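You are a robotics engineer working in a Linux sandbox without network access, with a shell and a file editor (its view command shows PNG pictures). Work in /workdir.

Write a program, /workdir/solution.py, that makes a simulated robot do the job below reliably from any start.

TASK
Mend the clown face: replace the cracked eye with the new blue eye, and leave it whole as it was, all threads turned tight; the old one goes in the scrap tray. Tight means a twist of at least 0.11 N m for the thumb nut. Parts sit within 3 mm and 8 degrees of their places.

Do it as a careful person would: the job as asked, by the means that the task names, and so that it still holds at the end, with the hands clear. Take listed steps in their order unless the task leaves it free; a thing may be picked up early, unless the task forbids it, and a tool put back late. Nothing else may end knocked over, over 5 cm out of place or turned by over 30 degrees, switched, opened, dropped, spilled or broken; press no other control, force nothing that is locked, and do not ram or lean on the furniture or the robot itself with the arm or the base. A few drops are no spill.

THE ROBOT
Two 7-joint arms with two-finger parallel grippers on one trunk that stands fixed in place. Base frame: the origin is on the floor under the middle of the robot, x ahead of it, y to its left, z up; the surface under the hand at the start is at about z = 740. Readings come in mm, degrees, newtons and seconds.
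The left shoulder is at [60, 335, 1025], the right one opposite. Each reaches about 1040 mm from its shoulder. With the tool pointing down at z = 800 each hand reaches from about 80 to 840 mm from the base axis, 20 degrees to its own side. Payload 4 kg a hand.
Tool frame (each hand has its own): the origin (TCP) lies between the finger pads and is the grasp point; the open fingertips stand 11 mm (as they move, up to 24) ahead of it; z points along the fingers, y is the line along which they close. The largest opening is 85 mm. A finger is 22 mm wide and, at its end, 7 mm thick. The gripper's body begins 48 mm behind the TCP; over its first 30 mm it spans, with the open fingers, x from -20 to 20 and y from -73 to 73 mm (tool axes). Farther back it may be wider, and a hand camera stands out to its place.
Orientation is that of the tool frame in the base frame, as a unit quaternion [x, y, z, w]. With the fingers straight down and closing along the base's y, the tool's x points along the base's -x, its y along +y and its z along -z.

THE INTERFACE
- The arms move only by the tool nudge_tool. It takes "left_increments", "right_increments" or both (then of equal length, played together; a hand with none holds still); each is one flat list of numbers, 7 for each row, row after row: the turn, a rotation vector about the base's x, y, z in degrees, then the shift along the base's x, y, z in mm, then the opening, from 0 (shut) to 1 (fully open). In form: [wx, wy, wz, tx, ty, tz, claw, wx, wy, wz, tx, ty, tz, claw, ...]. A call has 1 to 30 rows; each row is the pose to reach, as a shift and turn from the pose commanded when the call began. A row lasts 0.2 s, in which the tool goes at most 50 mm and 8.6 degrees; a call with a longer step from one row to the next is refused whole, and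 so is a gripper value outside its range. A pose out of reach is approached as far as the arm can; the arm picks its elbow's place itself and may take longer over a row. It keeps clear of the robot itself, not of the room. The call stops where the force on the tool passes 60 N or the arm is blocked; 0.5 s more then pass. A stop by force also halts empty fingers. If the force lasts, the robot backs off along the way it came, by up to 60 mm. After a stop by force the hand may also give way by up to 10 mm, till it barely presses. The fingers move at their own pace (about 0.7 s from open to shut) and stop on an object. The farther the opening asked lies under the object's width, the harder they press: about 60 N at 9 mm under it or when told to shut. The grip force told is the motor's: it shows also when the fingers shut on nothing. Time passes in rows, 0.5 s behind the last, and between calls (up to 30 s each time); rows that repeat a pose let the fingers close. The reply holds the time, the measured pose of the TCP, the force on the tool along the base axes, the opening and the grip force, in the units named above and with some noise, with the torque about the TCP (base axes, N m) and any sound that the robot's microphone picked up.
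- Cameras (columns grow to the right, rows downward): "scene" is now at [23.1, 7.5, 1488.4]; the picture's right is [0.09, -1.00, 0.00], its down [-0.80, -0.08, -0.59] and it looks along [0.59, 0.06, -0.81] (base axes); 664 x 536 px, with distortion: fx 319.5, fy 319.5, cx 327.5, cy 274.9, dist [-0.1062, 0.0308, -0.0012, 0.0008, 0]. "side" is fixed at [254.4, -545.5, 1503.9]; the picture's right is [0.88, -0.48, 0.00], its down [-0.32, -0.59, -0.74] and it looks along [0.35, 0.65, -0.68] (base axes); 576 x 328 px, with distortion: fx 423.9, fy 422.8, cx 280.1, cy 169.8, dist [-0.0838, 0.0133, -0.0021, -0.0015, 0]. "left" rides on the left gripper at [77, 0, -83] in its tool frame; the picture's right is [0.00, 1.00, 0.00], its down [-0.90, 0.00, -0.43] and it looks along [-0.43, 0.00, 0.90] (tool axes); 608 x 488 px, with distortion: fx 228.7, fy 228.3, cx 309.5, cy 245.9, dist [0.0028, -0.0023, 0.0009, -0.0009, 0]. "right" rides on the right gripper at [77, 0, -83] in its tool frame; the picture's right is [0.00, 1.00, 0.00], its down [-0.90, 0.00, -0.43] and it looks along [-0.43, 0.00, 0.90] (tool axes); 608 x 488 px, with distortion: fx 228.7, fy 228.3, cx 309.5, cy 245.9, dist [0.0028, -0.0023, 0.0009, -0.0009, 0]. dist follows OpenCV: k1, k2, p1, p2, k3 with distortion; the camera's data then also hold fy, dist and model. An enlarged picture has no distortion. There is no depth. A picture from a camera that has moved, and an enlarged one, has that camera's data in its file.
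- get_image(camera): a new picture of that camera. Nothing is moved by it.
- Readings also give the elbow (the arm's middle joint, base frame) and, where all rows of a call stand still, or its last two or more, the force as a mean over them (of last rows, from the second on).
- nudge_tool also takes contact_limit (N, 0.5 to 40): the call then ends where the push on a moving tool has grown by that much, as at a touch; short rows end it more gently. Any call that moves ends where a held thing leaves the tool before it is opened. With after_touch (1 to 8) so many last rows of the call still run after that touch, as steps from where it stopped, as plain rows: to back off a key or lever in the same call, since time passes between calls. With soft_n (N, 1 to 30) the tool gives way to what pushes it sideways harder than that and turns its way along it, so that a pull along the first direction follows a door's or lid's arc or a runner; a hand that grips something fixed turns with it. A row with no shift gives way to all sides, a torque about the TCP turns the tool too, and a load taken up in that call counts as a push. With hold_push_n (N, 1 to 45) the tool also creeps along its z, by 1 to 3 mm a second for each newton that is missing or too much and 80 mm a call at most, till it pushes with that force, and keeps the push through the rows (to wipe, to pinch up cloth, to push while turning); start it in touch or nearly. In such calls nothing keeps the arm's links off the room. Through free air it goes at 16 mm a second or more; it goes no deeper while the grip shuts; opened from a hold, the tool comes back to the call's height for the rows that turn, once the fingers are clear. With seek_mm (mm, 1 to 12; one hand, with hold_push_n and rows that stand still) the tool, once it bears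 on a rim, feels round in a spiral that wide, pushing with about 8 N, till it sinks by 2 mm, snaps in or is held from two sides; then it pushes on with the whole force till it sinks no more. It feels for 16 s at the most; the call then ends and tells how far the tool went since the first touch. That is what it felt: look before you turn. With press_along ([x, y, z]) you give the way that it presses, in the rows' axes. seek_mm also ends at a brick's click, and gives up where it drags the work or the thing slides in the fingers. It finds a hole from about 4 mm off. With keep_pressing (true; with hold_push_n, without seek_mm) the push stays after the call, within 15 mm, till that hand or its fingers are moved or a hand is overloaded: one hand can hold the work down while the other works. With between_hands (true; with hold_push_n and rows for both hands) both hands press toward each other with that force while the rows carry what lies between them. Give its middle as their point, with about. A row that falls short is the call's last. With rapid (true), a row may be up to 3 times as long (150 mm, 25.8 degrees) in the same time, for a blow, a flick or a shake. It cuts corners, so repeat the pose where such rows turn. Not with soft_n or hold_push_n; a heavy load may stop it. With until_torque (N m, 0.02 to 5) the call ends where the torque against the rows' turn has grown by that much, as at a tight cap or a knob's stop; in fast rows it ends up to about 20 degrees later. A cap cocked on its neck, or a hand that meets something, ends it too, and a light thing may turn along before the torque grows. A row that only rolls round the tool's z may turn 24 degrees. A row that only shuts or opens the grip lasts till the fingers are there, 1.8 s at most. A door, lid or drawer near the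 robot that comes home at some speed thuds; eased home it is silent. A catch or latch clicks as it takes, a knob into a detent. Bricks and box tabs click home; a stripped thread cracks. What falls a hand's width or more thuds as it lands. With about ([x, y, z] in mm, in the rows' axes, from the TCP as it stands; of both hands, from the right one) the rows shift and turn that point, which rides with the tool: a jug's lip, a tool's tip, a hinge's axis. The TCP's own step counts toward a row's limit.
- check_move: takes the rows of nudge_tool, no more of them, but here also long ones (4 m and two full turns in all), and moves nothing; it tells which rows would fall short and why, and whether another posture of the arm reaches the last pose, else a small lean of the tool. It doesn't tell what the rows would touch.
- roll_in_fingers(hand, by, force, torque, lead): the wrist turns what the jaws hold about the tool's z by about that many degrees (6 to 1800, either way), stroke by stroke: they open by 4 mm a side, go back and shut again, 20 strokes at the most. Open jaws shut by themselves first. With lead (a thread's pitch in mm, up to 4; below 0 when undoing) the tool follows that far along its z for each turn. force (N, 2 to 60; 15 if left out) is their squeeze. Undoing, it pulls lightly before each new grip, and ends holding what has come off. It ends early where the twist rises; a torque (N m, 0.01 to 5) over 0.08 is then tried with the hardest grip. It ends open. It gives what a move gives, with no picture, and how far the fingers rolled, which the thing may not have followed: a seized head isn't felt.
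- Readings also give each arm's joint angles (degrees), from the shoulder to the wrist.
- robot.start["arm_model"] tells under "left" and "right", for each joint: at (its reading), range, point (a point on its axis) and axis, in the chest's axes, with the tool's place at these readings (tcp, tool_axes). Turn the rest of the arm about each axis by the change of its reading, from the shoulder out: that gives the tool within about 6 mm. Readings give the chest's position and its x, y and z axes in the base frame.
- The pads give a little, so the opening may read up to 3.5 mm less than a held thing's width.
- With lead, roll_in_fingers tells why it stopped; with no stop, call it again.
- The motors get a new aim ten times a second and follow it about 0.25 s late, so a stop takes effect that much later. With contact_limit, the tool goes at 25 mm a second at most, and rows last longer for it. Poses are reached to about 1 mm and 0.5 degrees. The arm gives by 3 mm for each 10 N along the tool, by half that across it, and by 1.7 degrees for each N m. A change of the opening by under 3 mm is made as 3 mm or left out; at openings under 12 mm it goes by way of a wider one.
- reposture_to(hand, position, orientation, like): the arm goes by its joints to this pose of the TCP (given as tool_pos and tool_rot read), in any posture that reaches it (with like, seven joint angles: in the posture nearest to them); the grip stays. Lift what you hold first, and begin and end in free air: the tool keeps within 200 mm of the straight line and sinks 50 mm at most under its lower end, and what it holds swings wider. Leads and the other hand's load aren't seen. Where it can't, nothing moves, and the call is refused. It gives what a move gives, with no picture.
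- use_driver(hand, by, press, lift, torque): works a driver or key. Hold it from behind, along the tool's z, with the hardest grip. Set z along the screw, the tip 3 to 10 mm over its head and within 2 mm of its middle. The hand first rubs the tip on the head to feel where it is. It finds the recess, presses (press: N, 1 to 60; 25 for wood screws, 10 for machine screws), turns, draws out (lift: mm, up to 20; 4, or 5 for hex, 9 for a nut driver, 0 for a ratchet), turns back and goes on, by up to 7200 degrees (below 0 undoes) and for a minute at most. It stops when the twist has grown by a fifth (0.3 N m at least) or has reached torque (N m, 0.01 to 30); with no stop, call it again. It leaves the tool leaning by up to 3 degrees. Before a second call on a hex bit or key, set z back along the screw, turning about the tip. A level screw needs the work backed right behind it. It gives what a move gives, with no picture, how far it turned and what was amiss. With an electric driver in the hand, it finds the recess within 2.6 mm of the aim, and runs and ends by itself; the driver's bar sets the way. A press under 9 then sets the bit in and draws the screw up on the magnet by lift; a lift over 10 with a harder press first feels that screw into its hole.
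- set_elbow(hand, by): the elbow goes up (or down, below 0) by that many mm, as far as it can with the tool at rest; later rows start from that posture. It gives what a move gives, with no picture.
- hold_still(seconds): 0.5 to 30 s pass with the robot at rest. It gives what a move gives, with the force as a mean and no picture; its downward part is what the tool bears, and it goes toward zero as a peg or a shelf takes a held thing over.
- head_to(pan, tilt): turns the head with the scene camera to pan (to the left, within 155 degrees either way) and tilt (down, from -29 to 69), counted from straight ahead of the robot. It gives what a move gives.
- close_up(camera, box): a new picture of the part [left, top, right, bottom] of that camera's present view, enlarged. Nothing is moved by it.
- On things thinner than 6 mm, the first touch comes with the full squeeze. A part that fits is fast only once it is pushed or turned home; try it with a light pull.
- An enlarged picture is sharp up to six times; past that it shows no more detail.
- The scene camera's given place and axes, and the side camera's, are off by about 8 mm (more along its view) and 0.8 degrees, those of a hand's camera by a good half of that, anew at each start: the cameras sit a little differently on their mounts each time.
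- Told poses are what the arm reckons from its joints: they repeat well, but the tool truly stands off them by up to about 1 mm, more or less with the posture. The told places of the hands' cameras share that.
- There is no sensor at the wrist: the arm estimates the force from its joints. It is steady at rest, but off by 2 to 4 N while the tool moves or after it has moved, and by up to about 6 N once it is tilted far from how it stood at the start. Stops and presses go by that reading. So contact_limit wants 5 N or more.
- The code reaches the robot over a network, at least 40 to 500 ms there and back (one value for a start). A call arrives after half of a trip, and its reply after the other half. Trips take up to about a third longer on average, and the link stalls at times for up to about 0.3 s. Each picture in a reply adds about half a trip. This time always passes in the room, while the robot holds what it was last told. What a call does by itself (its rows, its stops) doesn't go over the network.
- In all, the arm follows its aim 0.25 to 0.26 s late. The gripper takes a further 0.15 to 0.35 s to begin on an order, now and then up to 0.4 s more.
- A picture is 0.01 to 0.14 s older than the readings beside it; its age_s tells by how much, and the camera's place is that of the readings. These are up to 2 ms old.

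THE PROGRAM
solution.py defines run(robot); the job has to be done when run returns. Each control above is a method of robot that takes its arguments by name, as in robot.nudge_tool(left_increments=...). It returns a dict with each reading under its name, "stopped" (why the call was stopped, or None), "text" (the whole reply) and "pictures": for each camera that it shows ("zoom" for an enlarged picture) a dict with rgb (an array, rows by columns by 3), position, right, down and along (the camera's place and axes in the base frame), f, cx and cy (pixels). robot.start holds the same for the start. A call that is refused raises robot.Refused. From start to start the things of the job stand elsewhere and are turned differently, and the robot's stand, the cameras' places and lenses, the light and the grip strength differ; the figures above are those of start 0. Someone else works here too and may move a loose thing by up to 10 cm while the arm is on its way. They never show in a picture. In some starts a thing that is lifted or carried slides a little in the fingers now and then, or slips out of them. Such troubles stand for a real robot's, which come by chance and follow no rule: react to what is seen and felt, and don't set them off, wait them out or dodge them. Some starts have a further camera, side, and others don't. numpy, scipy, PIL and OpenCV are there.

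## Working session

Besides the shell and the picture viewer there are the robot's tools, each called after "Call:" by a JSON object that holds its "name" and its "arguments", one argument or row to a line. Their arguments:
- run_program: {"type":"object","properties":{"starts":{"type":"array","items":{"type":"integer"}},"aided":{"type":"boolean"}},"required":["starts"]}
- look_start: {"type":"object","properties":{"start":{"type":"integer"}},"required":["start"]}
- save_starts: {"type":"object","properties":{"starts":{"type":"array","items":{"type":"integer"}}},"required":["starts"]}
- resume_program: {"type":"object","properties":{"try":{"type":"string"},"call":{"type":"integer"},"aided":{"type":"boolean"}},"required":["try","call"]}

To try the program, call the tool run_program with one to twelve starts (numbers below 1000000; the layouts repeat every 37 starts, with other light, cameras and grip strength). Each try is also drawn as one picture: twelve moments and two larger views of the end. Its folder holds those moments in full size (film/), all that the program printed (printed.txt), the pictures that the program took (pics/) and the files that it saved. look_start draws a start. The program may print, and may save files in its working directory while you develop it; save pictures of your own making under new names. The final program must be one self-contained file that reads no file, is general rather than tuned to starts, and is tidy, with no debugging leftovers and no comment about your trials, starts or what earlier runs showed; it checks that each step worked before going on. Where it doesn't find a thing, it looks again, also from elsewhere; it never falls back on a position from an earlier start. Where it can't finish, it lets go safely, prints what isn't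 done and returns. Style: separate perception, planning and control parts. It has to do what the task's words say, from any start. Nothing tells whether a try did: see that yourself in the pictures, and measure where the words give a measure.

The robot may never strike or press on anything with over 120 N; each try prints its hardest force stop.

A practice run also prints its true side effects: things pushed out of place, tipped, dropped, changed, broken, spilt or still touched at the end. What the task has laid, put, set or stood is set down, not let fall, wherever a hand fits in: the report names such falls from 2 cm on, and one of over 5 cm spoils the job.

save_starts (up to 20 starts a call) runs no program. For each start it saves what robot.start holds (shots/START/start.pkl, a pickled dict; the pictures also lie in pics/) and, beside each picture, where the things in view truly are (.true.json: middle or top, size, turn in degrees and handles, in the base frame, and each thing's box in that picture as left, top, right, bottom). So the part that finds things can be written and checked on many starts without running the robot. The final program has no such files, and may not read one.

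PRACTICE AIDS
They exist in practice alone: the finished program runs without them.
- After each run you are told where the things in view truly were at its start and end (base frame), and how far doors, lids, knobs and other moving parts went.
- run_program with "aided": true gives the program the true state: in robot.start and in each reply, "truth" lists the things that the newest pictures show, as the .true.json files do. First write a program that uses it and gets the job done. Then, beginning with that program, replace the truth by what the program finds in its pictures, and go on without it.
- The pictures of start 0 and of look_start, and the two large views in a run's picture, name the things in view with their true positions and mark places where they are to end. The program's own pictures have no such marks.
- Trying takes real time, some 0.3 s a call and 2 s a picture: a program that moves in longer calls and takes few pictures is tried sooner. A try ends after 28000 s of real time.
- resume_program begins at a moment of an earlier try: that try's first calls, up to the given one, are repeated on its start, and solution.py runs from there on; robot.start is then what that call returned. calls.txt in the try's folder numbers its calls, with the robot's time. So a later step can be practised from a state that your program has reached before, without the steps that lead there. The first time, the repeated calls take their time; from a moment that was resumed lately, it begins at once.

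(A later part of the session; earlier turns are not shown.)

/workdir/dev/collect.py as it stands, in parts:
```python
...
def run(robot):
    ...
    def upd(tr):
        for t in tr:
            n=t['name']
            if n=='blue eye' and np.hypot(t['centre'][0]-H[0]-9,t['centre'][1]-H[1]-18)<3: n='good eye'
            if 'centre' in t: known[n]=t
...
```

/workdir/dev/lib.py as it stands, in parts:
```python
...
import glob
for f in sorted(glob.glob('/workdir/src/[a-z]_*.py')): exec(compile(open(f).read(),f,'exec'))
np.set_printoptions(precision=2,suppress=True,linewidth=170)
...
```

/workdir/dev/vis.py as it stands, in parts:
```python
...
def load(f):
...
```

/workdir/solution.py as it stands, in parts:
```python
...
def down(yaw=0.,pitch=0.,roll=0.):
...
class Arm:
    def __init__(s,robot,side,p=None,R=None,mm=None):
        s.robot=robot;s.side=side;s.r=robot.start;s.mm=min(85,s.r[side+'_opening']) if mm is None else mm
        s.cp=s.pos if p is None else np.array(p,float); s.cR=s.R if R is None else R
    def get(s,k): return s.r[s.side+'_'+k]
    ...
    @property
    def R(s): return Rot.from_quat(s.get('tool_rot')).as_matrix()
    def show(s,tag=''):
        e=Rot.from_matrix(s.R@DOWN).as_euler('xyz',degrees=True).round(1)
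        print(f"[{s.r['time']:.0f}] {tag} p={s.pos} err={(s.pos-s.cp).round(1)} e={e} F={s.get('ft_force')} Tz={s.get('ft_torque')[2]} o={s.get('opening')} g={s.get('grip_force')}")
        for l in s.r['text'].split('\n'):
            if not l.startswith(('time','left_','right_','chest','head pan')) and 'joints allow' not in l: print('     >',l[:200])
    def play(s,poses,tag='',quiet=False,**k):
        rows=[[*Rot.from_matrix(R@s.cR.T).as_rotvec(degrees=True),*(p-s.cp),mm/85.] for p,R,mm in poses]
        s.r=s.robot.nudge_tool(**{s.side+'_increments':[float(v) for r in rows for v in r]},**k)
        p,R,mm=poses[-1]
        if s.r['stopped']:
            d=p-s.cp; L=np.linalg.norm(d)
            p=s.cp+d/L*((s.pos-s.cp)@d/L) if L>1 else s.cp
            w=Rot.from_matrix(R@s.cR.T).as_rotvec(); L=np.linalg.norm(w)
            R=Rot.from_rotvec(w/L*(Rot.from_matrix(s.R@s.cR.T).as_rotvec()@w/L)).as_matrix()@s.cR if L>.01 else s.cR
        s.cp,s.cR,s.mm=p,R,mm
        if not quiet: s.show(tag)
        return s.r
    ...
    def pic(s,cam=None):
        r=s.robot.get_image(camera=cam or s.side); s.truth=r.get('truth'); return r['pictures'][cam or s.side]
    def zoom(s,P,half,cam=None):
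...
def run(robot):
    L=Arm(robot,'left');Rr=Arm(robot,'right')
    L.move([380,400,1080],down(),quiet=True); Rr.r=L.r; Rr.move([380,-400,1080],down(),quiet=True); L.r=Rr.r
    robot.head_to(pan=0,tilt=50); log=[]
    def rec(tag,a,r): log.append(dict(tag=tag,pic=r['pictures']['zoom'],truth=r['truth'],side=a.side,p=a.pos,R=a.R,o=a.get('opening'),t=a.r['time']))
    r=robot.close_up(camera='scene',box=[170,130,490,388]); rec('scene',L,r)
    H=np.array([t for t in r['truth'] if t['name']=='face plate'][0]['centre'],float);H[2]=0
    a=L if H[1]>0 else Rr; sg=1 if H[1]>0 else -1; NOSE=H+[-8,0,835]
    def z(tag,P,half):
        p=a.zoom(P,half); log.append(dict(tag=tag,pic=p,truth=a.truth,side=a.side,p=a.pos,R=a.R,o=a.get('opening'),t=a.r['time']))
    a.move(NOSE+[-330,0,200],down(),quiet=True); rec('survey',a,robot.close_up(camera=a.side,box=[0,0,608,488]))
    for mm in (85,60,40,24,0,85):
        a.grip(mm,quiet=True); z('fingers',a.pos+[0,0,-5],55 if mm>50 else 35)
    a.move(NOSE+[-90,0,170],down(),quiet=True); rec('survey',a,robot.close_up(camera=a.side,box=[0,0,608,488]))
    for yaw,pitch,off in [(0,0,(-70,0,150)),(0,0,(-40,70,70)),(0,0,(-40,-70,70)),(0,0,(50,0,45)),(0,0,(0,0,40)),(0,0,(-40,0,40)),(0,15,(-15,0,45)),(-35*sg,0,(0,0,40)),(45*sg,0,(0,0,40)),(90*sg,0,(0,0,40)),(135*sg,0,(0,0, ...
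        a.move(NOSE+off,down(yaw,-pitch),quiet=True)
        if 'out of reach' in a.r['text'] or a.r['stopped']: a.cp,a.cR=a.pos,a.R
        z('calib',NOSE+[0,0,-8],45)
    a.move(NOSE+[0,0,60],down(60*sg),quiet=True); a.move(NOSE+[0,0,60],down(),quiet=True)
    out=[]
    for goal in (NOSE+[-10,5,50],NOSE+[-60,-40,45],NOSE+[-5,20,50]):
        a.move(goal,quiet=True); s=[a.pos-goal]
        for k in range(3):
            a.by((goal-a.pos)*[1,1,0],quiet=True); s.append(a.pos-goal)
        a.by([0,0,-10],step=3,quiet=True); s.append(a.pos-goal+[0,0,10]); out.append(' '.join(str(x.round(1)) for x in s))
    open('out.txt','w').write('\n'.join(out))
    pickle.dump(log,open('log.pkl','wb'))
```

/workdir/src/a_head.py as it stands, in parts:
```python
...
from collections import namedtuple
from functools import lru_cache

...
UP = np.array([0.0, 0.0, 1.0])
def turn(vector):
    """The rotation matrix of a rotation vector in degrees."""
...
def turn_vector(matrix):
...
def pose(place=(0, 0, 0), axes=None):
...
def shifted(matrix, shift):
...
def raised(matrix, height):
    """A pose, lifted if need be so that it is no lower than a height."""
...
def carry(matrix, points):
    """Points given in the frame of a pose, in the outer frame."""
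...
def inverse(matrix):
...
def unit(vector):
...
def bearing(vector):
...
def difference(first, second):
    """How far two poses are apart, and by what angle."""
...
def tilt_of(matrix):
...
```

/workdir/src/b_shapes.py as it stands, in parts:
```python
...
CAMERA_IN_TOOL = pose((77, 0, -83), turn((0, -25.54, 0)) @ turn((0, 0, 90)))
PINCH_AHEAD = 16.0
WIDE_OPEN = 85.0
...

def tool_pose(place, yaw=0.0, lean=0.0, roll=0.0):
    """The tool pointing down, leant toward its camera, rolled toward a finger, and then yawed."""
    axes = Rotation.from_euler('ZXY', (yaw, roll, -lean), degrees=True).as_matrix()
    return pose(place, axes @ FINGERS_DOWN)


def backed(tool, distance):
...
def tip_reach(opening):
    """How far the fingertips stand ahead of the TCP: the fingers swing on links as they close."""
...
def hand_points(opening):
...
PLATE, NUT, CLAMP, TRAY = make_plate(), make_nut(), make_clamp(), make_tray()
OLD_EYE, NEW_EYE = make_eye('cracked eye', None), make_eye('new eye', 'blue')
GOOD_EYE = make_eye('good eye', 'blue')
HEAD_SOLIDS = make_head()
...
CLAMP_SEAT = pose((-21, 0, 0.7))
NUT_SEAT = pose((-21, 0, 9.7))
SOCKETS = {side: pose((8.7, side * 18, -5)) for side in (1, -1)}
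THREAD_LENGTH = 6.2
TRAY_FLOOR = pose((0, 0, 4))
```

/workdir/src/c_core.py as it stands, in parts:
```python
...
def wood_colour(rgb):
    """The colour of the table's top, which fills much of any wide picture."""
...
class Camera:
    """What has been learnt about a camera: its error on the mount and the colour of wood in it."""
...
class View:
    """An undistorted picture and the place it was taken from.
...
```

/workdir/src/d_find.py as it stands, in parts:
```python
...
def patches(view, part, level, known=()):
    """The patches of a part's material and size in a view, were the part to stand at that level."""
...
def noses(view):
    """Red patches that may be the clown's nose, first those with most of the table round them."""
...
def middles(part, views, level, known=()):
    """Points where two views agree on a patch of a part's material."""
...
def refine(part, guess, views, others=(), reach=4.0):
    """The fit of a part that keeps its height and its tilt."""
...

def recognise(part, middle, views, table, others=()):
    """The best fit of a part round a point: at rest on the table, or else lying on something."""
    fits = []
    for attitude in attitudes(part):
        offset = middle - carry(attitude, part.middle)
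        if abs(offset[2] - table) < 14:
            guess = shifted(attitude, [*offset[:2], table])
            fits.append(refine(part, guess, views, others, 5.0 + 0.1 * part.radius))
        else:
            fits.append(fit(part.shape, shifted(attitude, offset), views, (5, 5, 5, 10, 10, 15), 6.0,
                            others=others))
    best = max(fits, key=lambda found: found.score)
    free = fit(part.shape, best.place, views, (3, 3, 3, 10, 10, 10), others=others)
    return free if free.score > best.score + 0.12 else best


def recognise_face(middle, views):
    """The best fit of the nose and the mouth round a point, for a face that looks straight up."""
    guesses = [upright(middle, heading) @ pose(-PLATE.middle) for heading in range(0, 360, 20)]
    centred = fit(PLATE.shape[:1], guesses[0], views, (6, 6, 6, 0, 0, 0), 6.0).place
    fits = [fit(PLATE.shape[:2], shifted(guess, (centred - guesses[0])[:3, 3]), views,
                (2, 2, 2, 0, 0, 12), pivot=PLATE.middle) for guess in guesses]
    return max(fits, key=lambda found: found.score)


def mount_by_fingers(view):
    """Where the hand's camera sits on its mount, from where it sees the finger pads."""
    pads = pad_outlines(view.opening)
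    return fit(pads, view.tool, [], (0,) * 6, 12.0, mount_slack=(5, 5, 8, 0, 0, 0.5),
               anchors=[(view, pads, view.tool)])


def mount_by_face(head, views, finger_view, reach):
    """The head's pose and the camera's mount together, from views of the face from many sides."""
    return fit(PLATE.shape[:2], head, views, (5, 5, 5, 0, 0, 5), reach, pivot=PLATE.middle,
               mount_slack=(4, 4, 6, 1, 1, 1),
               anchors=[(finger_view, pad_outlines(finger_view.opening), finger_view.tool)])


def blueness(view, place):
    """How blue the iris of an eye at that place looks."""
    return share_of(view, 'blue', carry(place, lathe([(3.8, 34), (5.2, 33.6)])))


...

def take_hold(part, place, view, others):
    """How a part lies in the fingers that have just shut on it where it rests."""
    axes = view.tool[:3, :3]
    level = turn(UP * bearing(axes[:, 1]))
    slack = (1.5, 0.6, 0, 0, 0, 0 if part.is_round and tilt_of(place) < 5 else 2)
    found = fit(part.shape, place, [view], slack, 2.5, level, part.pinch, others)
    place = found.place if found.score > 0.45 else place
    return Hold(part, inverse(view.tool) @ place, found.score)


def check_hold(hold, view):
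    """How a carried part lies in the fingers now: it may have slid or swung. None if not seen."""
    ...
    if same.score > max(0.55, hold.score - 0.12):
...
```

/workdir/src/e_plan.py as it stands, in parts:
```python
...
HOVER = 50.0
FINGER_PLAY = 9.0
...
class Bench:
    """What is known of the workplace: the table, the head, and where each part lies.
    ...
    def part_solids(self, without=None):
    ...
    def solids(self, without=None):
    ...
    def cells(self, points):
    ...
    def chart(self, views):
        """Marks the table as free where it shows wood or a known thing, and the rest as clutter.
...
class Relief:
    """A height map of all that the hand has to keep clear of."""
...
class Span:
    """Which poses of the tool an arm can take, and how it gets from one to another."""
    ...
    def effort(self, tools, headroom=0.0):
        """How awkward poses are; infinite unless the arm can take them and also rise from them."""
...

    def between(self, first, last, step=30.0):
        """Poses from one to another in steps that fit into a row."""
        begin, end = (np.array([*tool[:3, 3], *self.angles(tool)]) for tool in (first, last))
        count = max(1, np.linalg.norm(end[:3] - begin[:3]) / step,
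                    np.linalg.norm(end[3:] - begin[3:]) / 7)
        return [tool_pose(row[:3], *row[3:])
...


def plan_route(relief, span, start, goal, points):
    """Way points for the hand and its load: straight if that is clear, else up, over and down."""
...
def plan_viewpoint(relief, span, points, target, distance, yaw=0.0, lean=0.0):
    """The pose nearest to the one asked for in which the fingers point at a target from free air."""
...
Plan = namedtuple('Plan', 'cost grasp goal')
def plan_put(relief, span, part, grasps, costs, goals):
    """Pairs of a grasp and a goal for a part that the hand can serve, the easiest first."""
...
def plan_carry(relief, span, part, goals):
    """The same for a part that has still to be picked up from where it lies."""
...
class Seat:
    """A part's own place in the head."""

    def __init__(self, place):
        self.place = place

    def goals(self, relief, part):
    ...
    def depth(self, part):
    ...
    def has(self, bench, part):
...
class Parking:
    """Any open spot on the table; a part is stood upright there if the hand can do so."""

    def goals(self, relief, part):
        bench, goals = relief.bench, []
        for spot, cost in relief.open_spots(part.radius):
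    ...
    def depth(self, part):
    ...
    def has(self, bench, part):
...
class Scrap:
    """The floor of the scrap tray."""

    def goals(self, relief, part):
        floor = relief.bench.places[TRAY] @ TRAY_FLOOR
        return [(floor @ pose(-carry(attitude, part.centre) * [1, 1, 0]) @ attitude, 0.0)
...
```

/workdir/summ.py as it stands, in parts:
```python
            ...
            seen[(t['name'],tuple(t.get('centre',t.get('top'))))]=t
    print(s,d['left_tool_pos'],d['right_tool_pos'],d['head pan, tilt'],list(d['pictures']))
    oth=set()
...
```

View /workdir/m0.png

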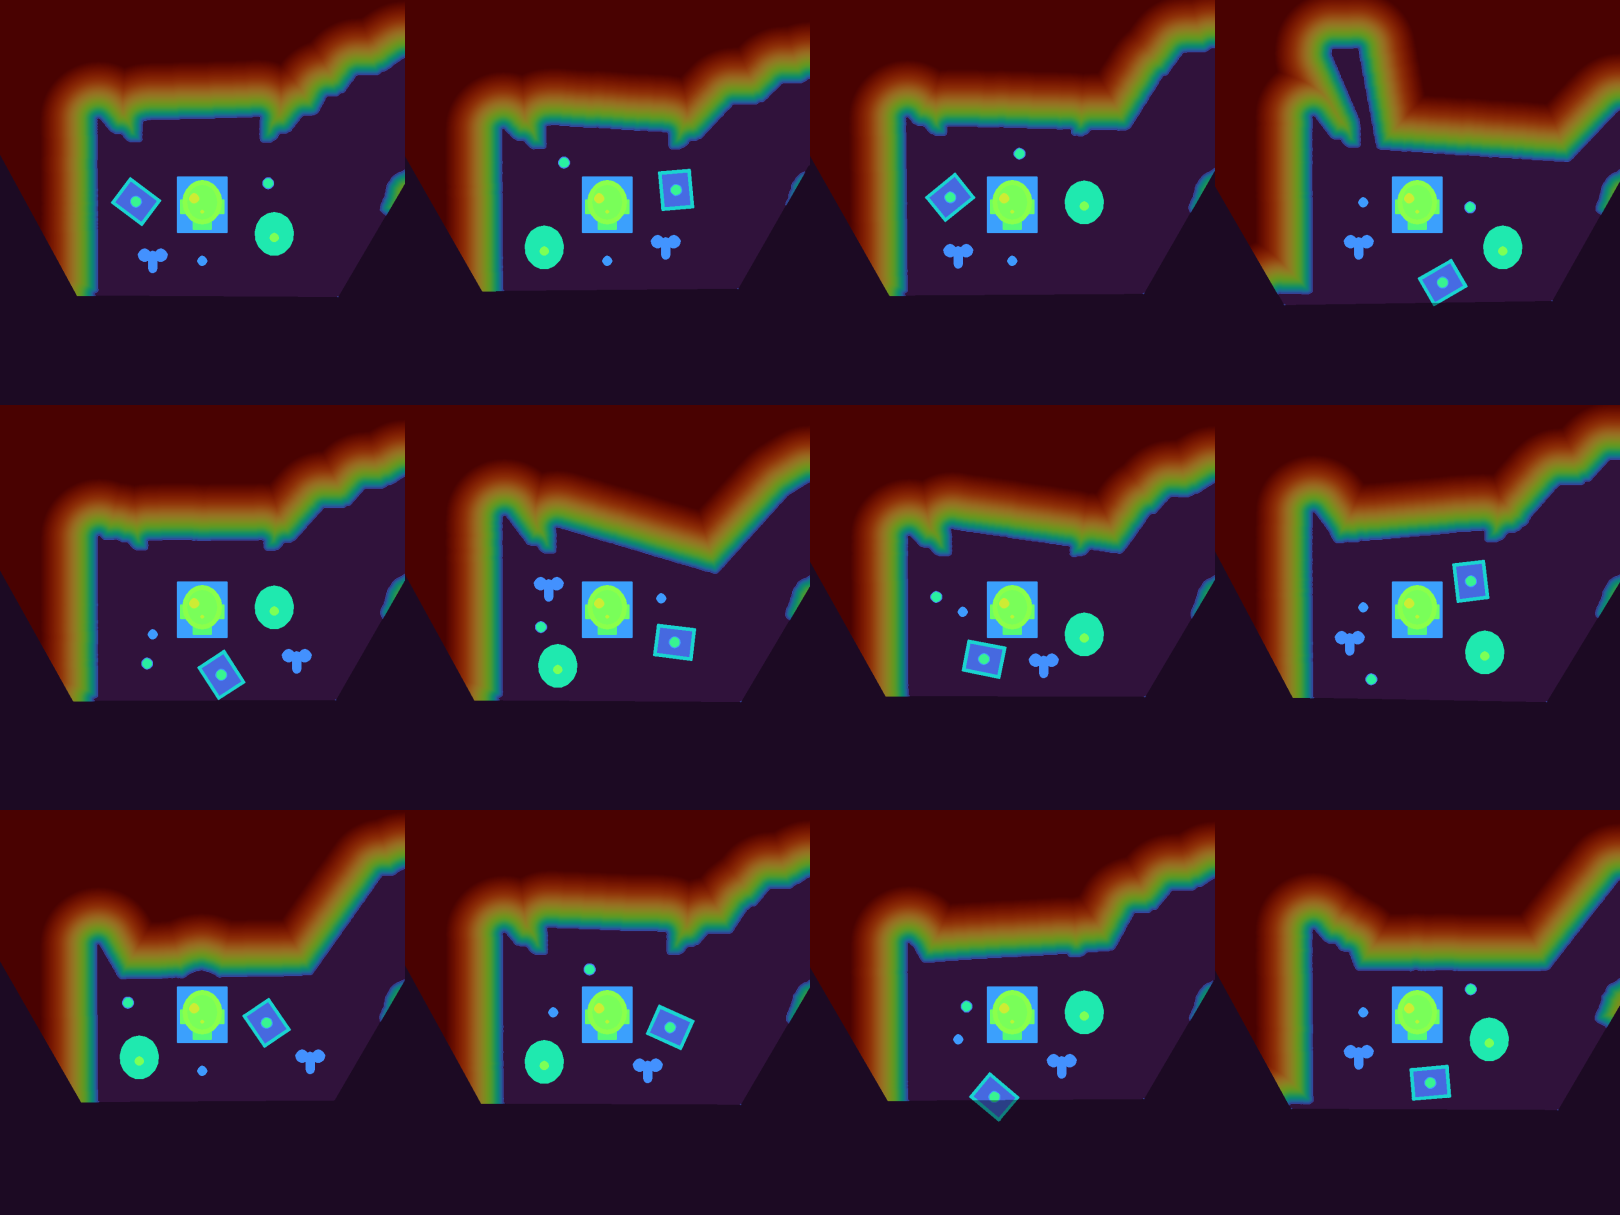

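```bash
cd /workdir && cat > src/f_arm.py <<'E'
# ======================================================================================
# Control: the arm and its camera
# ======================================================================================

SHUT = 0.0


class Setback(Exception):
    """Something did not go as planned; the step may be tried again."""


class Arm:
    """One arm. Its rows count from the pose last commanded, so that pose is kept as `aim`."""

    def __init__(self, robot, side):
        self.robot, self.side, self.reply = robot, side, robot.start
        self.span = Span(self.reply, side)
        self.aim, self.grip = self.tool, min(self.opening, WIDE_OPEN)

    def reading(self, name):
        return self.reply[f'{self.side}_{name}']

    @property
    def tool(self):
        axes = Rotation.from_quat(self.reading('tool_rot')).as_matrix()
        return pose(self.reading('tool_pos'), axes)

    @property
    def opening(self):
        return self.reading('opening')

    def increments(self, rows):
        flat = [(*turn_vector(tool @ inverse(self.aim)), *(tool - self.aim)[:3, 3], grip / WIDE_OPEN)
                for tool, grip in rows]
        return {f'{self.side}_increments': np.ravel(flat).tolist()}

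    def can_follow(self, tools):
        """Asks the robot whether the arm can go through some poses one after the other."""
        path = [tool for first, last in zip([self.aim, *tools], tools)
                for tool in self.span.between(first, last, 300.0, 60.0)]
        turns = [turn_vector(path[0] @ inverse(self.aim))]
        rows = self.increments([(tool, self.grip) for tool in path[:30]])
        try:
            return 'fall short' not in self.robot.check_move(**rows)['text']
        except self.robot.Refused:
            return True

    def play(self, rows, **options):
        """Runs rows of (pose, opening), and tells whether they were stopped on the way."""
        try:
            self.reply = self.robot.nudge_tool(**self.increments(rows), **options)
        except self.robot.Refused as refusal:
            raise Setback(f'a move was refused ({refusal})') from refusal
        (last, self.grip), text = rows[-1], self.reply['text']
        way = (last - self.aim)[:3, 3]
        if 'now the measured one' in text or 'out of reach' in text:
            self.aim = self.tool
        elif self.reply['stopped'] and way @ way > 1:
            self.aim = shifted(self.aim, way * (way @ (self.tool - self.aim)[:3, 3]) / (way @ way))
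        else:
            self.aim = last
        if 'left the tool' in text:
            raise Setback('the part slipped out of the fingers')
        return bool(self.reply['stopped'])

    def move(self, target, grip=None, step=30.0, rest=0, **options):
        """Goes straight to a pose, and tells whether it was stopped on the way."""
        tools = self.span.between(self.aim, target, step) + [target] * rest
        rows = [(tool, self.grip if grip is None else grip) for tool in tools]
        size = 30 if difference(self.aim, target)[1] < 150 else 20
        return any(self.play(rows[at:at + size], **options) for at in range(0, len(rows), size))

    def glide(self, target, grip=None, rest=1):
        """A move through free air, which also keeps the aim true to where the tool is."""
        for _ in range(2):
            if self.move(target, grip, rest=rest):
                raise Setback('the arm was stopped in free air')
            distance, angle = difference(self.tool, target)
            if distance < 2.5 and angle < 2:
                spin = turn(0.2 * turn_vector(self.tool @ inverse(target)))
                self.aim = shifted(pose(target[:3, 3], spin @ target[:3, :3]),
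                                   0.2 * (self.tool - target)[:3, 3])
                return
            self.aim = self.tool
        raise Setback('the arm does not reach that far')

    def set_grip(self, grip):
        self.play([(self.aim, grip)] * 2)

    def feel_toward(self, target, force, step):
        """Goes toward a pose until something holds the tool up; tells how far short it ends.

        The force reading wavers in a move, so a stop only counts if a second try gets no farther.
        """
        way, short = unit((target - self.aim)[:3, 3]), np.inf
        while True:
            stopped = self.move(target, step=step, contact_limit=force)
            before, short = short, float(way @ (target - self.tool)[:3, 3])
            if not stopped or short > before - 1.0:
                return short


class Sight:
    """Enlarged pictures from one camera, which have no distortion."""

    def __init__(self, robot, name):
        self.robot, self.name, self.camera = robot, name, Camera()
        picture = robot.get_image(camera=name)['pictures'][name]
        self.camera.wood = wood_colour(picture['rgb'])
        self.size = np.array(picture['rgb'].shape[1::-1])
        self.focal, self.centre = picture['f'], np.array([picture['cx'], picture['cy']])

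    def snap(self, middle, share):
        """A view of a share of the picture's width and height round a pixel."""
        half = self.size * np.clip(share, 0.12, 1) / 2
        middle = np.clip(middle, half, self.size - half)
        box = [int(round(edge)) for edge in (*(middle - half), *(middle + half))]
        reply = self.robot.close_up(camera=self.name, box=box)
        return View(reply['pictures']['zoom'], self.camera, reply.get(f'{self.name}_tool_pos'),
                    reply.get(f'{self.name}_opening'))

    def wide(self):
        return self.snap(self.size / 2, 1.0)

    def zoom(self, tool, point, radius):
        """A view from the hand of a ball round a point."""
        local = carry(inverse(tool @ CAMERA_IN_TOOL @ self.camera.mount), point)
        scale = self.focal / max(local[2], 30.0)
        return self.snap(self.centre + scale * local[:2], 2 * scale * radius / self.size[1])


class Hand:
    """An arm with its camera on the bench: it looks, picks up and puts down."""

    def __init__(self, arm, sight, bench):
        self.arm, self.sight, self.bench, self.span = arm, sight, bench, arm.span
        self.hold = None
        self.last_seen = {}

    # Getting about and looking.

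    def points(self, grip):
        """The hand, with its fingers anywhere from now to that opening, and its load."""
        if self.hold is None:
            return np.vstack([hand_points(round(self.arm.opening)), hand_points(round(grip))])
        part = self.hold.part
        return np.vstack([hand_points(part.width), carry(self.hold.place, part.points)])

    def travel(self, tool, grip=None):
        """Goes to a pose, clear of everything. Empty fingers take their new opening up in the air."""
        arm = self.arm
        grip = arm.grip if grip is None or self.hold else grip
        route = plan_route(Relief(self.bench), self.span, arm.aim, tool, self.points(grip))
        if route is None:
            raise Setback('there is no clear way')
        if difference(arm.aim, route[0])[0] > 1 and len(route) > 1:
            arm.glide(route[0], rest=0)
        if len(route) > 1 and difference(route[1], tool)[0] > 1:
            arm.glide(route[1], grip, rest=0)
        arm.glide(tool, grip, rest=2)

    def go_and_face(self, target, distance, yaw=0.0, lean=0.0):
        """Points the open fingers at a target; the yaw counts toward the arm's own side."""
        tool = plan_viewpoint(Relief(self.bench), self.span, self.points(WIDE_OPEN), target, distance,
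                              yaw * self.span.sign, lean)
        if tool is None:
            raise Setback('there is no room to look')
        self.travel(tool, WIDE_OPEN)

    def with_load(self, view):
        if self.hold:
            place = view.tool @ self.hold.place
            view.blinds += [carry(place, solid) for solid in self.hold.part.solids]
        return view

    def view_of(self, part, place, border=10.0):
        return self.sight.zoom(self.arm.tool, carry(place, part.centre), part.radius + border)

    def forget(self, part):
        if part in self.bench.places:
            self.last_seen[part] = carry(self.bench.places.pop(part), part.centre)

    def confirm(self, part, reach=4.0):
        """Looks at a part where it should be and corrects its place; tells how far that was off."""
        bench = self.bench
        place = bench.places[part]
        view = self.with_load(self.view_of(part, place))
        found = refine(part, place, [view], bench.solids(part), reach)
        if found.score < FOUND:
            self.forget(part)
            raise Setback(f'the {part.name} is not where it should be')
        bench.places[part] = found.place
        return difference(found.place, place)[0]

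    def examine(self, part, lead):
        """Looks closely from two sides at what may be a part, and notes its place if it is."""
        bench, views = self.bench, []
        for yaw in (0, 55):
            self.go_and_face(lead, 85 + part.radius, yaw)
            views.append(self.with_load(self.sight.zoom(self.arm.tool, lead, part.radius + 40)))
        points = sorted(middles(part, views, bench.table, bench.part_solids(part)),
                        key=lambda point: np.linalg.norm(point - lead))
        for point in points[:2]:
            found = recognise(part, point, views, bench.table, bench.solids(part))
            if found.score > FOUND:
                bench.places[part] = found.place
                return True
        return False

    def leads(self, part, tried):
        """Patches on the table that may be a part, in a wide view from where the hand is."""
        bench = self.bench
        view = self.with_load(self.sight.wide())
        return [patch.place for patch in patches(view, part, bench.table, bench.part_solids(part))
                if bench.clutter[bench.cells(patch.place)] < 2 * part.radius + 15
                and np.linalg.norm(patch.place - bench.head[:3, 3]) < 420
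                and all(np.linalg.norm(patch.place - other) > 15 for other in tried)]

    def search(self, part):
        """Looks for a part: first round where it was last seen, then from all round the head."""
        head, tried = self.bench.head[:3, 3], []
        near = self.last_seen.get(part, head)
        outlooks = [(near, 0), *((head + (x, y, 0), yaw) for yaw in (0, 80)
                                 for x, y in ((0, 0), (-130, 0), (0, 140), (0, -140)))]
        for target, yaw in outlooks:
            with suppress(Setback):
                self.go_and_face([*target[:2], self.bench.table], 200, yaw)
                for _ in range(3):
                    leads = self.leads(part, tried)
                    if not leads:
                        break
                    tried.append(min(leads, key=lambda lead: np.linalg.norm(lead - near)))
                    if self.examine(part, tried[-1]):
                        return
        raise Setback(f'the {part.name} is nowhere to be seen')

    # Picking up.

    def first_in_reach(self, plans, source=None):
        """The first plan that the robot, too, takes to be within the arm's reach."""
        for plan in plans[:1] + plans[1::12]:
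            places = [plan.goal] if source is None else [source, plan.goal]
            if self.arm.can_follow([shifted(place @ plan.grasp, UP * height)
                                    for place in places for height in (HOVER, 0, HOVER)]):
                return plan
        return None

    def choose_grasp(self, part, destination):
        """A grasp for the way to a destination, or else for a stop on the table to change grip."""
        relief = Relief(self.bench, part)
        for stop in (destination, Parking()):
            plans = plan_carry(relief, self.span, part, stop.goals(relief, part))
            plan = self.first_in_reach(plans, self.bench.places[part])
            if plan:
                return plan.grasp, stop
        raise Setback(f'the hand cannot get at the {part.name}')

    def take(self, part, grasp):
        """Looks, comes down round a part, looks again, grips it and lifts it."""
        arm, bench = self.arm, self.bench
        self.travel(backed(bench.places[part] @ grasp, HOVER), part.width + FINGER_PLAY)
        if self.confirm(part) > 0.7:
            arm.glide(backed(bench.places[part] @ grasp, HOVER), rest=0)
        if arm.feel_toward(bench.places[part] @ grasp, 8, 8.0) > 2.5:
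            self.forget(part)
            raise Setback(f'the fingers met something on their way to the {part.name}')
        if self.confirm(part, 3.0) > 2.5:
            raise Setback(f'the {part.name} has moved')
        arm.set_grip(SHUT)
        if abs(arm.opening - part.width) > 2.5:
            self.forget(part)
            raise Setback(f'the fingers did not get hold of the {part.name}')
        place = bench.places[part]
        hold = take_hold(part, place, self.view_of(part, place), bench.solids(part))
        self.lift(hold)

    def lift(self, hold):
        """Draws a gripped part out of its seat. Only the face plate may need a pull."""
        arm, part = self.arm, hold.part
        start = arm.aim
        if not Parking().has(self.bench, part):
            clear = shifted(start, UP * (part.depth + 2))
            stuck = (arm.move(clear, step=4.0) if part is PLATE
                     else arm.feel_toward(clear, 10, 4.0) > 2.5)
            if stuck:
                arm.move(start, step=4.0)
                raise Setback(f'the {part.name} does not come off')
        self.hold = hold
        self.forget(part)

    # Putting down.

    def check_load(self):
        """Looks at the part in the fingers; tells whether it lies as it did before."""
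        before, arm = self.hold, self.arm
        if abs(arm.opening - before.part.width) > 6:
            raise Setback(f'the {before.part.name} is no longer in the fingers')
        after = check_hold(before, self.view_of(before.part, arm.tool @ before.place))
        self.hold = after or before
        return after is before

    def choose_goal(self, destination):
        part, relief = self.hold.part, Relief(self.bench)
        plans = plan_put(relief, self.span, part, inverse(self.hold.place)[None], np.zeros(1),
                         destination.goals(relief, part))
        plan = self.first_in_reach(plans)
        if plan is None:
            raise Setback(f'the {part.name} cannot be put down as it is held')
        return plan.goal

    def put(self, destination):
        """Carries the held part over a destination, lowers it until it bears and lets go."""
        arm, part = self.arm, self.hold.part
        goal = self.choose_goal(destination)
        clearance = UP * (destination.depth(part) + 10)
        self.travel(shifted(goal @ inverse(self.hold.place), clearance))
        if not self.check_load():
            goal = self.choose_goal(destination)
            self.travel(shifted(goal @ inverse(self.hold.place), clearance))
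        tool = goal @ inverse(self.hold.place)
        height = self.lower(tool)
        if isinstance(destination, Seat) and height > 2.3:
            arm.play([(arm.aim, SHUT)] * 2, hold_push_n=6, seek_mm=3, press_along=[0, 0, -1])
            arm.aim = arm.tool
            height = self.lower(pose([*arm.aim[:2, 3], tool[2, 3]], arm.aim[:3, :3]))
        if not -6 < height < destination.tolerance:
            arm.move(shifted(arm.aim, clearance + UP * max(0, -height)), step=4.0)
            raise Setback(f'the {part.name} does not go down into its place')
        self.let_go(pose([*(arm.tool @ self.hold.place)[:2, 3], goal[2, 3]], goal[:3, :3]))
        self.confirm(part)

    def lower(self, tool):
        """Lowers the load until it bears; tells how far above the given pose the tool then is."""
        return self.arm.feel_toward(shifted(tool, -8 * UP), 5, 2.5) - 8

    def let_go(self, place):
        part, self.hold = self.hold.part, None
        self.bench.places[part] = place
        self.arm.set_grip(part.width + FINGER_PLAY)
        self.arm.glide(backed(self.arm.aim, HOVER), rest=2)

    def recover(self):
        """After a setback: lays down what is still held, and leaves the fingers open and clear."""
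        arm = self.arm
        for _ in range(2):
            if self.hold and abs(arm.opening - self.hold.part.width) < 6:
                with suppress(Setback):
                    return self.put(Parking())
        if self.hold and arm.opening < self.hold.part.width - 6:
            self.last_seen[self.hold.part] = carry(arm.tool, (0, 0, PINCH_AHEAD))
            self.hold = None
        with suppress(Setback):
            if not self.hold:
                arm.set_grip(max(arm.grip, 27))
            arm.glide(raised(arm.aim, self.bench.table + 130))


E
cat > src/g_job.py <<'E'
# ======================================================================================
# Control: the steps of the job
# ======================================================================================

REST_PLACES = {'left': (380, 400, 1080), 'right': (380, -400, 1080)}
TRIES = 7


def find_head(robot, arms):
    """Finds the clown's face with the head camera and makes sure of it with the nearer hand."""
    for pan, tilt in ((0, 50), (0, 38), (30, 50), (-30, 50), (0, 62)):
        robot.head_to(pan=pan, tilt=tilt)
        scene = Sight(robot, 'scene')
        view = scene.snap(scene.centre - (0, 0.03 * scene.size[1]), 0.5)
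        scene.camera.wood = wood_colour(view.rgb)
        for nose in noses(view)[:2]:
            arm = arms['left' if nose.place[1] > 0 else 'right']
            with suppress(Setback):
                return approach_face(robot, arm, nose.place)
            arm.glide(tool_pose(REST_PLACES[arm.side]))
    raise Setback('the clown face is nowhere to be seen')


def approach_face(robot, arm, nose):
    """Looks at a supposed nose from two high places; gives a hand with a first idea of the bench."""
    stands = [tool_pose(nose + (-100, 0, 170)), tool_pose(nose + (-60, 70 * arm.span.sign, 170))]
    if not all(np.isfinite(arm.span.effort(stand)) for stand in stands):
        raise Setback('the face is out of reach')
    arm.glide(stands[0], WIDE_OPEN, rest=2)
    sight = Sight(robot, arm.side)
    wide_views, close_views = [sight.wide()], [sight.zoom(arm.tool, nose, 75)]
    sight.camera.mount = mount_by_fingers(wide_views[0]).mount
    arm.glide(stands[1], rest=2)
    wide_views.append(sight.wide())
    close_views.append(sight.zoom(arm.tool, nose, 75))
    fits = [recognise_face(point, close_views)
            for point in middles(PLATE, close_views, nose[2] - PLATE.middle[2])
            if np.linalg.norm(point - nose) < 60]
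    if not fits or max(found.score for found in fits) < 0.5:
        raise Setback('that is not the face')
    bench = Bench(max(fits, key=lambda found: found.score).place)
    bench.chart(wide_views)
    hand = Hand(arm, sight, bench)
    calibrate(hand, wide_views, close_views)
    return hand, wide_views


def calibrate(hand, wide_views, views):
    """Views the face from many sides, which tells both its place and the camera's on the hand."""
    sight, head = hand.sight, hand.bench.head
    nose = carry(head, PLATE.middle)
    for distance, yaw, lean in ((120, 0, 0), (60, 0, 18), (60, -30, 5), (55, 0, 0), (55, 35, 0),
                                (55, 75, 0), (110, 75, 0)):
        hand.go_and_face(nose, distance, yaw, lean)
        views.append(sight.zoom(hand.arm.tool, nose - 8 * UP, 45))
        if distance > 100:
            wide_views.append(sight.wide())
    finger_view = sight.zoom(hand.arm.tool, carry(hand.arm.tool, (0, 0, -3)), 50)
    for reach in (5.0, 1.5):
        head, score, sight.camera.mount = mount_by_face(head, views, finger_view, reach)
    if score < 0.7:
        raise Setback('the views of the face do not agree')
    hand.bench = Bench(head)
    hand.bench.chart(wide_views)


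class ThumbScrew:
    """Turns the thumb nut on its stud in short strokes that keep the fingers clear of the eyes."""

    SWING = 38.0
    OFF_CENTRE = 5.0
    OPEN, LIGHT, FIRM = 24.0, 12.0, 8.0
    RISE_PER_STROKE = 0.19
    TWIST = 0.16

    def __init__(self, hand, seat):
        self.hand, self.arm, self.seat = hand, hand.arm, seat
        self.height = 0.0

    def tool(self, angle, push=0.0):
        place = self.seat[:3, 3] + UP * (max(self.height + 25.2, 26.3) - push)
        return tool_pose(place, bearing(self.seat[:, 0]) + angle) @ pose((self.OFF_CENTRE, 0, 0))

    def straddle(self, way):
        """Brings the open fingers down round the nut, to where a stroke begins."""
        tool = self.tool(-way * self.SWING)
        self.hand.travel(backed(tool, HOVER), self.OPEN)
        self.measure()
        if self.arm.feel_toward(tool, 8, 8.0) > 2.5:
            raise Setback('the fingers do not get down round the thumb nut')

    def measure(self):
        """Looks how high the nut stands over its seat."""
        bench, guess = self.hand.bench, shifted(self.seat, UP * self.height)
        view = self.hand.view_of(NUT, guess)
        found = fit(NUT.shape, guess, [view], (0.15, 0.15, 4, 0, 0, 0), others=bench.solids(NUT))
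        if found.score < 0.5:
            self.hand.forget(NUT)
            raise Setback('the thumb nut is not on its stud')
        self.height = found.place[2, 3] - self.seat[2, 3]
        bench.places[NUT] = shifted(self.seat, UP * self.height)

    def strokes(self, way, grip):
        """Three strokes, anticlockwise for way 1, and a look at what they did."""
        angles, rows = way * np.linspace(-self.SWING, self.SWING, 5), []
        push = 0.2 if way < 0 else -0.05
        self.arm.move(self.tool(angles[0]), self.OPEN)
        for _ in range(3):
            rows += [(self.tool(angle, push * index), grip) for index, angle in enumerate(angles)]
            self.height = np.clip(self.height + way * self.RISE_PER_STROKE, 0, THREAD_LENGTH + 1)
            rows += [(self.tool(angle), self.OPEN) for angle in angles[::-1]]
        self.arm.play(rows)
        self.measure()

    def undo(self):
        """Turns the nut until it has risen off its thread, and a little more."""
        self.straddle(1)
        spare = 0
        for _ in range(20):
            self.strokes(1, self.FIRM if self.height < 1 else self.LIGHT)
            spare += self.height > THREAD_LENGTH - 0.9
            if spare == 3:
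                return
        raise Setback('the thumb nut does not come loose')

    def run_down(self):
        """Turns the nut down until it is all but seated."""
        self.straddle(-1)
        start = self.height
        for batch in range(18):
            if self.height < 0.6:
                return
            if batch == 5 and self.height > start - 1.2:
                break
            self.strokes(-1, self.LIGHT)
        raise Setback('the thumb nut does not take its thread')

    def tighten(self):
        """Turns with a firm grip until the twist has stopped three strokes in a row at once."""
        arm, angles, firm_stops = self.arm, np.linspace(self.SWING, -self.SWING, 20), 0
        for _ in range(24):
            arm.move(self.tool(angles[0]), self.OPEN)
            arm.set_grip(self.FIRM)
            start = arm.tool
            stopped = arm.play([(self.tool(angle), self.FIRM) for angle in angles[1:]],
                               until_torque=self.TWIST)
            firm_stops = firm_stops + 1 if stopped and difference(arm.tool, start)[1] < 20 else 0
            arm.set_grip(self.OPEN)
            if firm_stops == 3:
                self.measure()
                if self.height < 1.2:
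                    return
                break
        raise Setback('the thumb nut does not get tight')


class Repair:
    """The steps of the job, each of which is tried again after a setback."""

    def __init__(self, hand, wide_views):
        self.hand, self.bench, self.wide_views = hand, hand.bench, wide_views
        self.seats = {PLATE: self.bench.head}

    def steps(self):
        return [('finding the scrap tray and the new eye', self.find_supplies),
                ('taking off the face plate', lambda: self.bring(PLATE, Parking())),
                ('telling the cracked eye from the good one', self.look_inside),
                ('taking off the thumb nut', self.remove_nut),
                ('taking off the eye clamp', lambda: self.bring(CLAMP, Parking())),
                ('putting the cracked eye into the scrap tray', self.scrap_old_eye),
                ('putting in the new eye', self.fit_eyes),
                ('putting the eye clamp back', lambda: self.bring(CLAMP, Seat(self.seats[CLAMP]))),
                ('turning the thumb nut tight', self.fit_nut),
                ('snapping the face plate on', self.fit_plate),
                ('making sure that the cracked eye is in the tray', self.check_scrap)]

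    def attempt(self, step):
        for tries_left in reversed(range(TRIES)):
            try:
                return step()
            except Setback:
                self.hand.recover()
                if not tries_left:
                    raise

    def locate(self, part):
        """Finds a part whose place is not known; one that fell may well be back in its seat."""
        hand = self.hand
        if part not in self.bench.places and part in self.seats:
            middle = carry(self.seats[part], part.centre)
            if np.linalg.norm((hand.last_seen[part] - middle)[:2]) < 40:
                with suppress(Setback):
                    hand.go_and_face(middle, 75)
                    self.bench.places[part] = self.seats[part]
                    hand.confirm(part)
        if part not in self.bench.places:
            hand.search(part)

    def look_at(self, part):
        """Makes sure of a part's place, and searches for it if it has gone."""
        if part in self.bench.places:
            self.hand.go_and_face(carry(self.bench.places[part], part.centre), 70 + part.radius)
            with suppress(Setback):
                self.hand.confirm(part)
        self.locate(part)

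    def bring(self, part, destination):
        """Takes a part to a destination unless it is there, with a change of grip if need be."""
        for _ in range(3):
            self.locate(part)
            if destination.has(self.bench, part):
                return
            grasp, stop = self.hand.choose_grasp(part, destination)
            self.hand.take(part, grasp)
            if isinstance(stop, Scrap):
                self.look_at(TRAY)
            self.hand.put(stop)
        if not destination.has(self.bench, part):
            raise Setback(f'the {part.name} does not stay in its place')

    def find_supplies(self):
        for part in (TRAY, NEW_EYE):
            self.locate(part)
        self.bench.chart(self.wide_views)

    def look_inside(self):
        """Notes where each part sits in the open head, and which of the eyes is the cracked one."""
        hand, bench, views = self.hand, self.bench, []
        middle = carry(bench.head, (-3, 0, 15))
        for yaw in (60, 0):
            hand.go_and_face(middle, 75, yaw)
            views.append(hand.sight.zoom(hand.arm.tool, middle, 48))
        sockets = sorted((bench.head @ socket for socket in SOCKETS.values()),
                         key=lambda place: sum(blueness(view, place) for view in views))
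        seats = {OLD_EYE: sockets[0], GOOD_EYE: sockets[1],
                 NUT: bench.head @ NUT_SEAT, CLAMP: bench.head @ CLAMP_SEAT}
        bench.places.update(seats)
        for part, seat in seats.items():
            found = refine(part, seat, views, bench.solids(part), 2.0)
            if found.score < 0.5:
                raise Setback(f'the {part.name} is not to be seen in the head')
            bench.places[part] = self.seats[part] = found.place
        self.seats[NEW_EYE] = self.seats[OLD_EYE]
        self.screw = ThumbScrew(hand, self.seats[NUT])
        self.seats[NUT] = shifted(self.seats[NUT], UP * LOOSE_NUT_HEIGHT)

    def remove_nut(self):
        self.locate(NUT)
        if np.linalg.norm((self.bench.places[NUT] - self.seats[NUT])[:2, 3]) < 2:
            self.screw.undo()
        self.bring(NUT, Parking())

    def scrap_old_eye(self):
        self.locate(TRAY)
        self.bring(OLD_EYE, Scrap())

    def fit_eyes(self):
        self.bring(NEW_EYE, Seat(self.seats[NEW_EYE]))
        with suppress(Setback):
            self.hand.confirm(GOOD_EYE)
        self.bring(GOOD_EYE, Seat(self.seats[GOOD_EYE]))

    def fit_nut(self):
        """Sets the nut on its stud and turns it tight; one that does not catch is set on anew."""
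        screw = self.screw
        if NUT not in self.bench.places or screw.height > THREAD_LENGTH - 1:
            self.bring(NUT, Parking())
            self.bring(NUT, Seat(self.seats[NUT]))
            screw.height = LOOSE_NUT_HEIGHT
        screw.run_down()
        screw.tighten()

    def fit_plate(self):
        """Sets the face plate on and presses its nose with the shut fingertips until it snaps."""
        hand, arm, seat = self.hand, self.hand.arm, self.seats[PLATE]
        self.bring(PLATE, Seat(shifted(seat, UP * 1.4)))
        top = carry(seat, PLATE.middle + UP * 11)
        touch = plan_viewpoint(Relief(self.bench), hand.span, hand_points(0), top, tip_reach(0) + 15)
        hand.travel(touch, SHUT)
        arm.feel_toward(shifted(touch, -20 * UP), 6, 2.5)
        for _ in range(14):
            arm.move(shifted(arm.aim, -3 * UP), rest=1)
            snapped = 'snap' in arm.reply['text']
            if snapped or arm.reading('ft_force')[2] > 48:
                break
        arm.glide(backed(touch, 35))
        if not snapped:
            self.bring(PLATE, Parking())
            raise Setback('the face plate does not snap on')
        self.bench.places[PLATE] = seat

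    def check_scrap(self):
        self.look_at(TRAY)
        with suppress(Setback):
            self.hand.confirm(OLD_EYE)
        self.scrap_old_eye()


def run(robot):
    arms = {side: Arm(robot, side) for side in REST_PLACES}
    try:
        for side, arm in arms.items():
            arm.glide(tool_pose(REST_PLACES[side]))
        repair = Repair(*find_head(robot, arms))
    except Setback as setback:
        print(f'Nothing is done: {setback}.')
        return
    steps = repair.steps()
    try:
        while steps:
            repair.attempt(steps[0][1])
            steps.pop(0)
        print('The clown face is mended, and the cracked eye is in the scrap tray.')
    except Setback as setback:
        print(f'Gave up: {setback}. Not done: {"; ".join(name for name, _ in steps)}.')
    with suppress(Setback):
        repair.hand.travel(tool_pose(REST_PLACES[repair.hand.arm.side]))
E
python3 - <<'E'
import re
def sub(p,a,b):
    p='/workdir/src/'+p; s=open(p).read(); assert a in s,(p,a); open(p,'w').write(s.replace(a,b))
sub('a_head.py',"from functools import","from contextlib import suppress\nfrom functools import")
sub('b_shapes.py',"THREAD_LENGTH = 6.2\n","THREAD_LENGTH = 6.2\nLOOSE_NUT_HEIGHT = 6.8\n")
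sub('e_plan.py','''    def between(self, first, last, step=30.0):
        """Poses from one to another in steps that fit into a row."""''','''    def between(self, first, last, step, turn_step=7.0):
        """Poses from one to another, in steps no longer than those given."""''')
sub('e_plan.py',"begin[3:]) / 7)","begin[3:]) / turn_step)")
sub('e_plan.py','''    """A part's own place in the head."""
''','''    """A part's own place in the head."""

    tolerance = 2.3
''')
sub('e_plan.py','''if the hand can do so."""
''','''if the hand can do so."""

    tolerance = 6.0
''')
sub('e_plan.py','''    """The floor of the scrap tray."""
''','''    """The floor of the scrap tray."""

    tolerance = 6.0
''')
sub('f_arm.py',"        turns = [turn_vector(path[0] @ inverse(self.aim))]\n","")
sub('f_arm.py',"height > 2.3:","height > destination.tolerance:")
E
cat > dev/hook.py <<'E'


# ---------------------------------------------------------------- dev only
import pickle, traceback, functools, time as _time
np.set_printoptions(precision=2, suppress=True, linewidth=200)
_OUT = open('out.txt', 'w', buffering=1); _LOG = []; _S = dict(t=0, truth=[], depth=0, n=0, hand=None)
_NAMES = {'new eye': 'blue eye', 'good eye': 'blue eye'}
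def say(*a): print('[%4.0f c%d]' % (_S['t'], _S['n']) + ' ' * _S['depth'], *a, file=_OUT)
def _short(a):
    if isinstance(a, Part): return a.name
    if isinstance(a, np.ndarray) and a.shape == (4, 4): return 'P%s%s' % (a[:3, 3].round(1), np.round(Span.angles(_S['span'], a)) if a[2, 2] < 0 and 'span' in _S else ' h%.1f t%.1f' % (bearing(a[:, 0]), tilt_of(a)))
    if isinstance(a, Fit): return 'Fit(%.2f %s)' % (a.score, _short(a.place))
    if isinstance(a, Hold): return 'Hold(%.2f pinch%s swing%.1f)' % (a.score, carry(a.place, a.part.pinch), np.degrees(np.arctan2(a.place[0, 2], -a.place[2, 2])))
    if isinstance(a, Plan): return 'Plan(%.2f %s)' % (a.cost, _short(a.goal @ a.grasp))
    if isinstance(a, float): return '%.2f' % a
    if isinstance(a, (bool, int, str, np.ndarray, type(None))): return str(a)
    if isinstance(a, (Seat, Parking, Scrap)): return type(a).__name__
    if isinstance(a, (tuple, list)) and len(a) < 5: return '(' + ' '.join(filter(None, map(_short, a))) + ')'
    return ''
def _truth(part, place):
    c = carry(place, part.centre)
    ts = sorted((t for t in _S['truth'] if t['name'] == _NAMES.get(part.name, part.name) and 'centre' in t), key=lambda t: np.linalg.norm(t['centre'] - c))
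    return 'err%s yaw%s tilt%s' % ((c - ts[0]['centre']).round(1), ts[0].get('yaw'), ts[0].get('tilt')) if ts else ''
def _wrap(owner, name, enter=True):
    f = owner[name] if isinstance(owner, dict) else getattr(owner, name)
    @functools.wraps(f)
    def g(*a, **k):
        args = ' '.join(filter(None, map(_short, a))) if enter else ' '.join(x.name for x in a if isinstance(x, Part))
        if enter: say(name, args)
        _S['depth'] += 1
        try: r = f(*a, **k)
        except Setback as e:
            if not hasattr(e, 'told'): e.told = 1; say('!! SETBACK', e)
            raise
        finally: _S['depth'] -= 1
        extra = ''
        if isinstance(r, Fit) and isinstance(a[0], Part): extra = _truth(a[0], r.place)
        if isinstance(r, Hold): extra = _truth(r.part, _LOG[-1]['tool'] @ r.place) + (' same' if r is a[0] else '')
        if name == 'measure': extra = 'h=%.2f ' % a[0].height + _truth(NUT, shifted(a[0].seat, UP * a[0].height))
        if name.startswith('mount'): extra = str(r.mount[:3, 3]) + str(turn_vector(r.mount))
        if r is not None or extra or not enter: say('=', name, '' if enter else args, _short(r), extra)
        return r
    if isinstance(owner, dict): owner[name] = g
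    else: setattr(owner, name, g)
for _n in ('refine', 'take_hold', 'check_hold', 'recognise_face', 'mount_by_fingers', 'mount_by_face', 'blueness'): _wrap(globals(), _n, False)
_refine = refine
def _quiet_recognise(f):
    def g(*a, **k):
        globals()['refine'] = _refine.__wrapped__
        try: return f(*a, **k)
        finally: globals()['refine'] = _refine
    return g
recognise = _quiet_recognise(recognise); _wrap(globals(), 'recognise', False)
for _n in ('search', 'examine', 'take', 'put', 'recover'): _wrap(Hand, _n)
for _n in ('first_in_reach', 'lower'): _wrap(Hand, _n, False)
for _n in ('undo', 'run_down', 'tighten'): _wrap(ThumbScrew, _n)
_wrap(ThumbScrew, 'measure', False); _wrap(Arm, 'feel_toward', False)
for _n in ('bring', 'look_inside', 'fit_plate', 'check_scrap', 'look_at', 'fit_nut'): _wrap(Repair, _n)
_wrap(globals(), 'approach_face')
_snap = Sight.snap
def _snap2(self, *a):
    v = _snap(self, *a)
    _LOG.append(dict(t=_S['t'], n=_S['n'], jpg=cv2.imencode('.jpg', v.rgb.astype(np.uint8), [cv2.IMWRITE_JPEG_QUALITY, 97, cv2.IMWRITE_JPEG_SAMPLING_FACTOR, cv2.IMWRITE_JPEG_SAMPLING_FACTOR_444])[1], pic={k: x for k, x in _S['pic'].items() if k != 'rgb'}, tool=v.tool, o=v.opening, mount=v.camera.mount, wood=v.camera.wood, truth=_S['truth'],
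                     places={p.name: q for p, q in _S['hand'].bench.places.items()} if _S['hand'] else {}, head=_S['hand'].bench.head if _S['hand'] else None, hold=(_S['hand'].hold.part.name, *_S['hand'].hold[1:]) if _S['hand'] and _S['hand'].hold else None))
    return v
Sight.snap = _snap2
_hi = Hand.__init__
def _hi2(self, *a): _hi(self, *a); _S['hand'] = self; _S['span'] = self.span
Hand.__init__ = _hi2
class _Spy:
    def __init__(s, r): s._r = r; s.start = r.start; s.Refused = r.Refused
    def __getattr__(s, n):
        def call(**k):
            try: r = getattr(s._r, n)(**k)
            except s.Refused as e: say('!! REFUSED', n, e); raise
            _S['n'] += 1; _S['t'] = r.get('time', _S['t'])
            if 'zoom' in r.get('pictures', {}): _S['truth'] = r.get('truth') or []; _S['pic'] = r['pictures']['zoom']
            side = 'left' if 'left_increments' in k else 'right'
            notes = [l for l in r['text'].split('\n') if l.startswith(('stopped', 'heard')) or 'reach' in l and 'every row' not in l or 'short' in l or 'first touch' in l]
            if notes or 'until_torque' in k or n == 'nudge_tool' and abs(r[side + '_ft_force'][2]) > 14:
                say('  >', n, ' | '.join(l.split(';')[0][:150] for l in notes).replace('the force on the tool changed by as much as was asked', 'touch'), *((r[side + '_tool_pos'], 'F', r[side + '_ft_force'], 'Tz', r[side + '_ft_torque'][2], 'o', r[side + '_opening'], 'g', r[side + '_grip_force'], 'yaw %.1f' % (bearing(Rotation.from_quat(r[side + '_tool_rot']).as_matrix()[:, 1]) - 90)) if n == 'nudge_tool' else ()))
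            return r
        return call
_run = run
def run(robot):
    try: _run(_Spy(robot))
    except Exception: say(traceback.format_exc()); print(traceback.format_exc()[-600:])
    finally: say('end'); pickle.dump(_LOG, open('views.pkl', 'wb'))
E
cat > build.sh <<'E'
#!/bin/sh
cd /workdir; cat src/[a-z]_*.py > solution.py; for f in "$@"; do cat dev/$f.py >> solution.py; done; python3 -c "exec(open('solution.py').read())" && wc -l solution.py
E
chmod +x build.sh; ./build.sh hook; rm -f out.txt
```

```text
1754 solution.py
```

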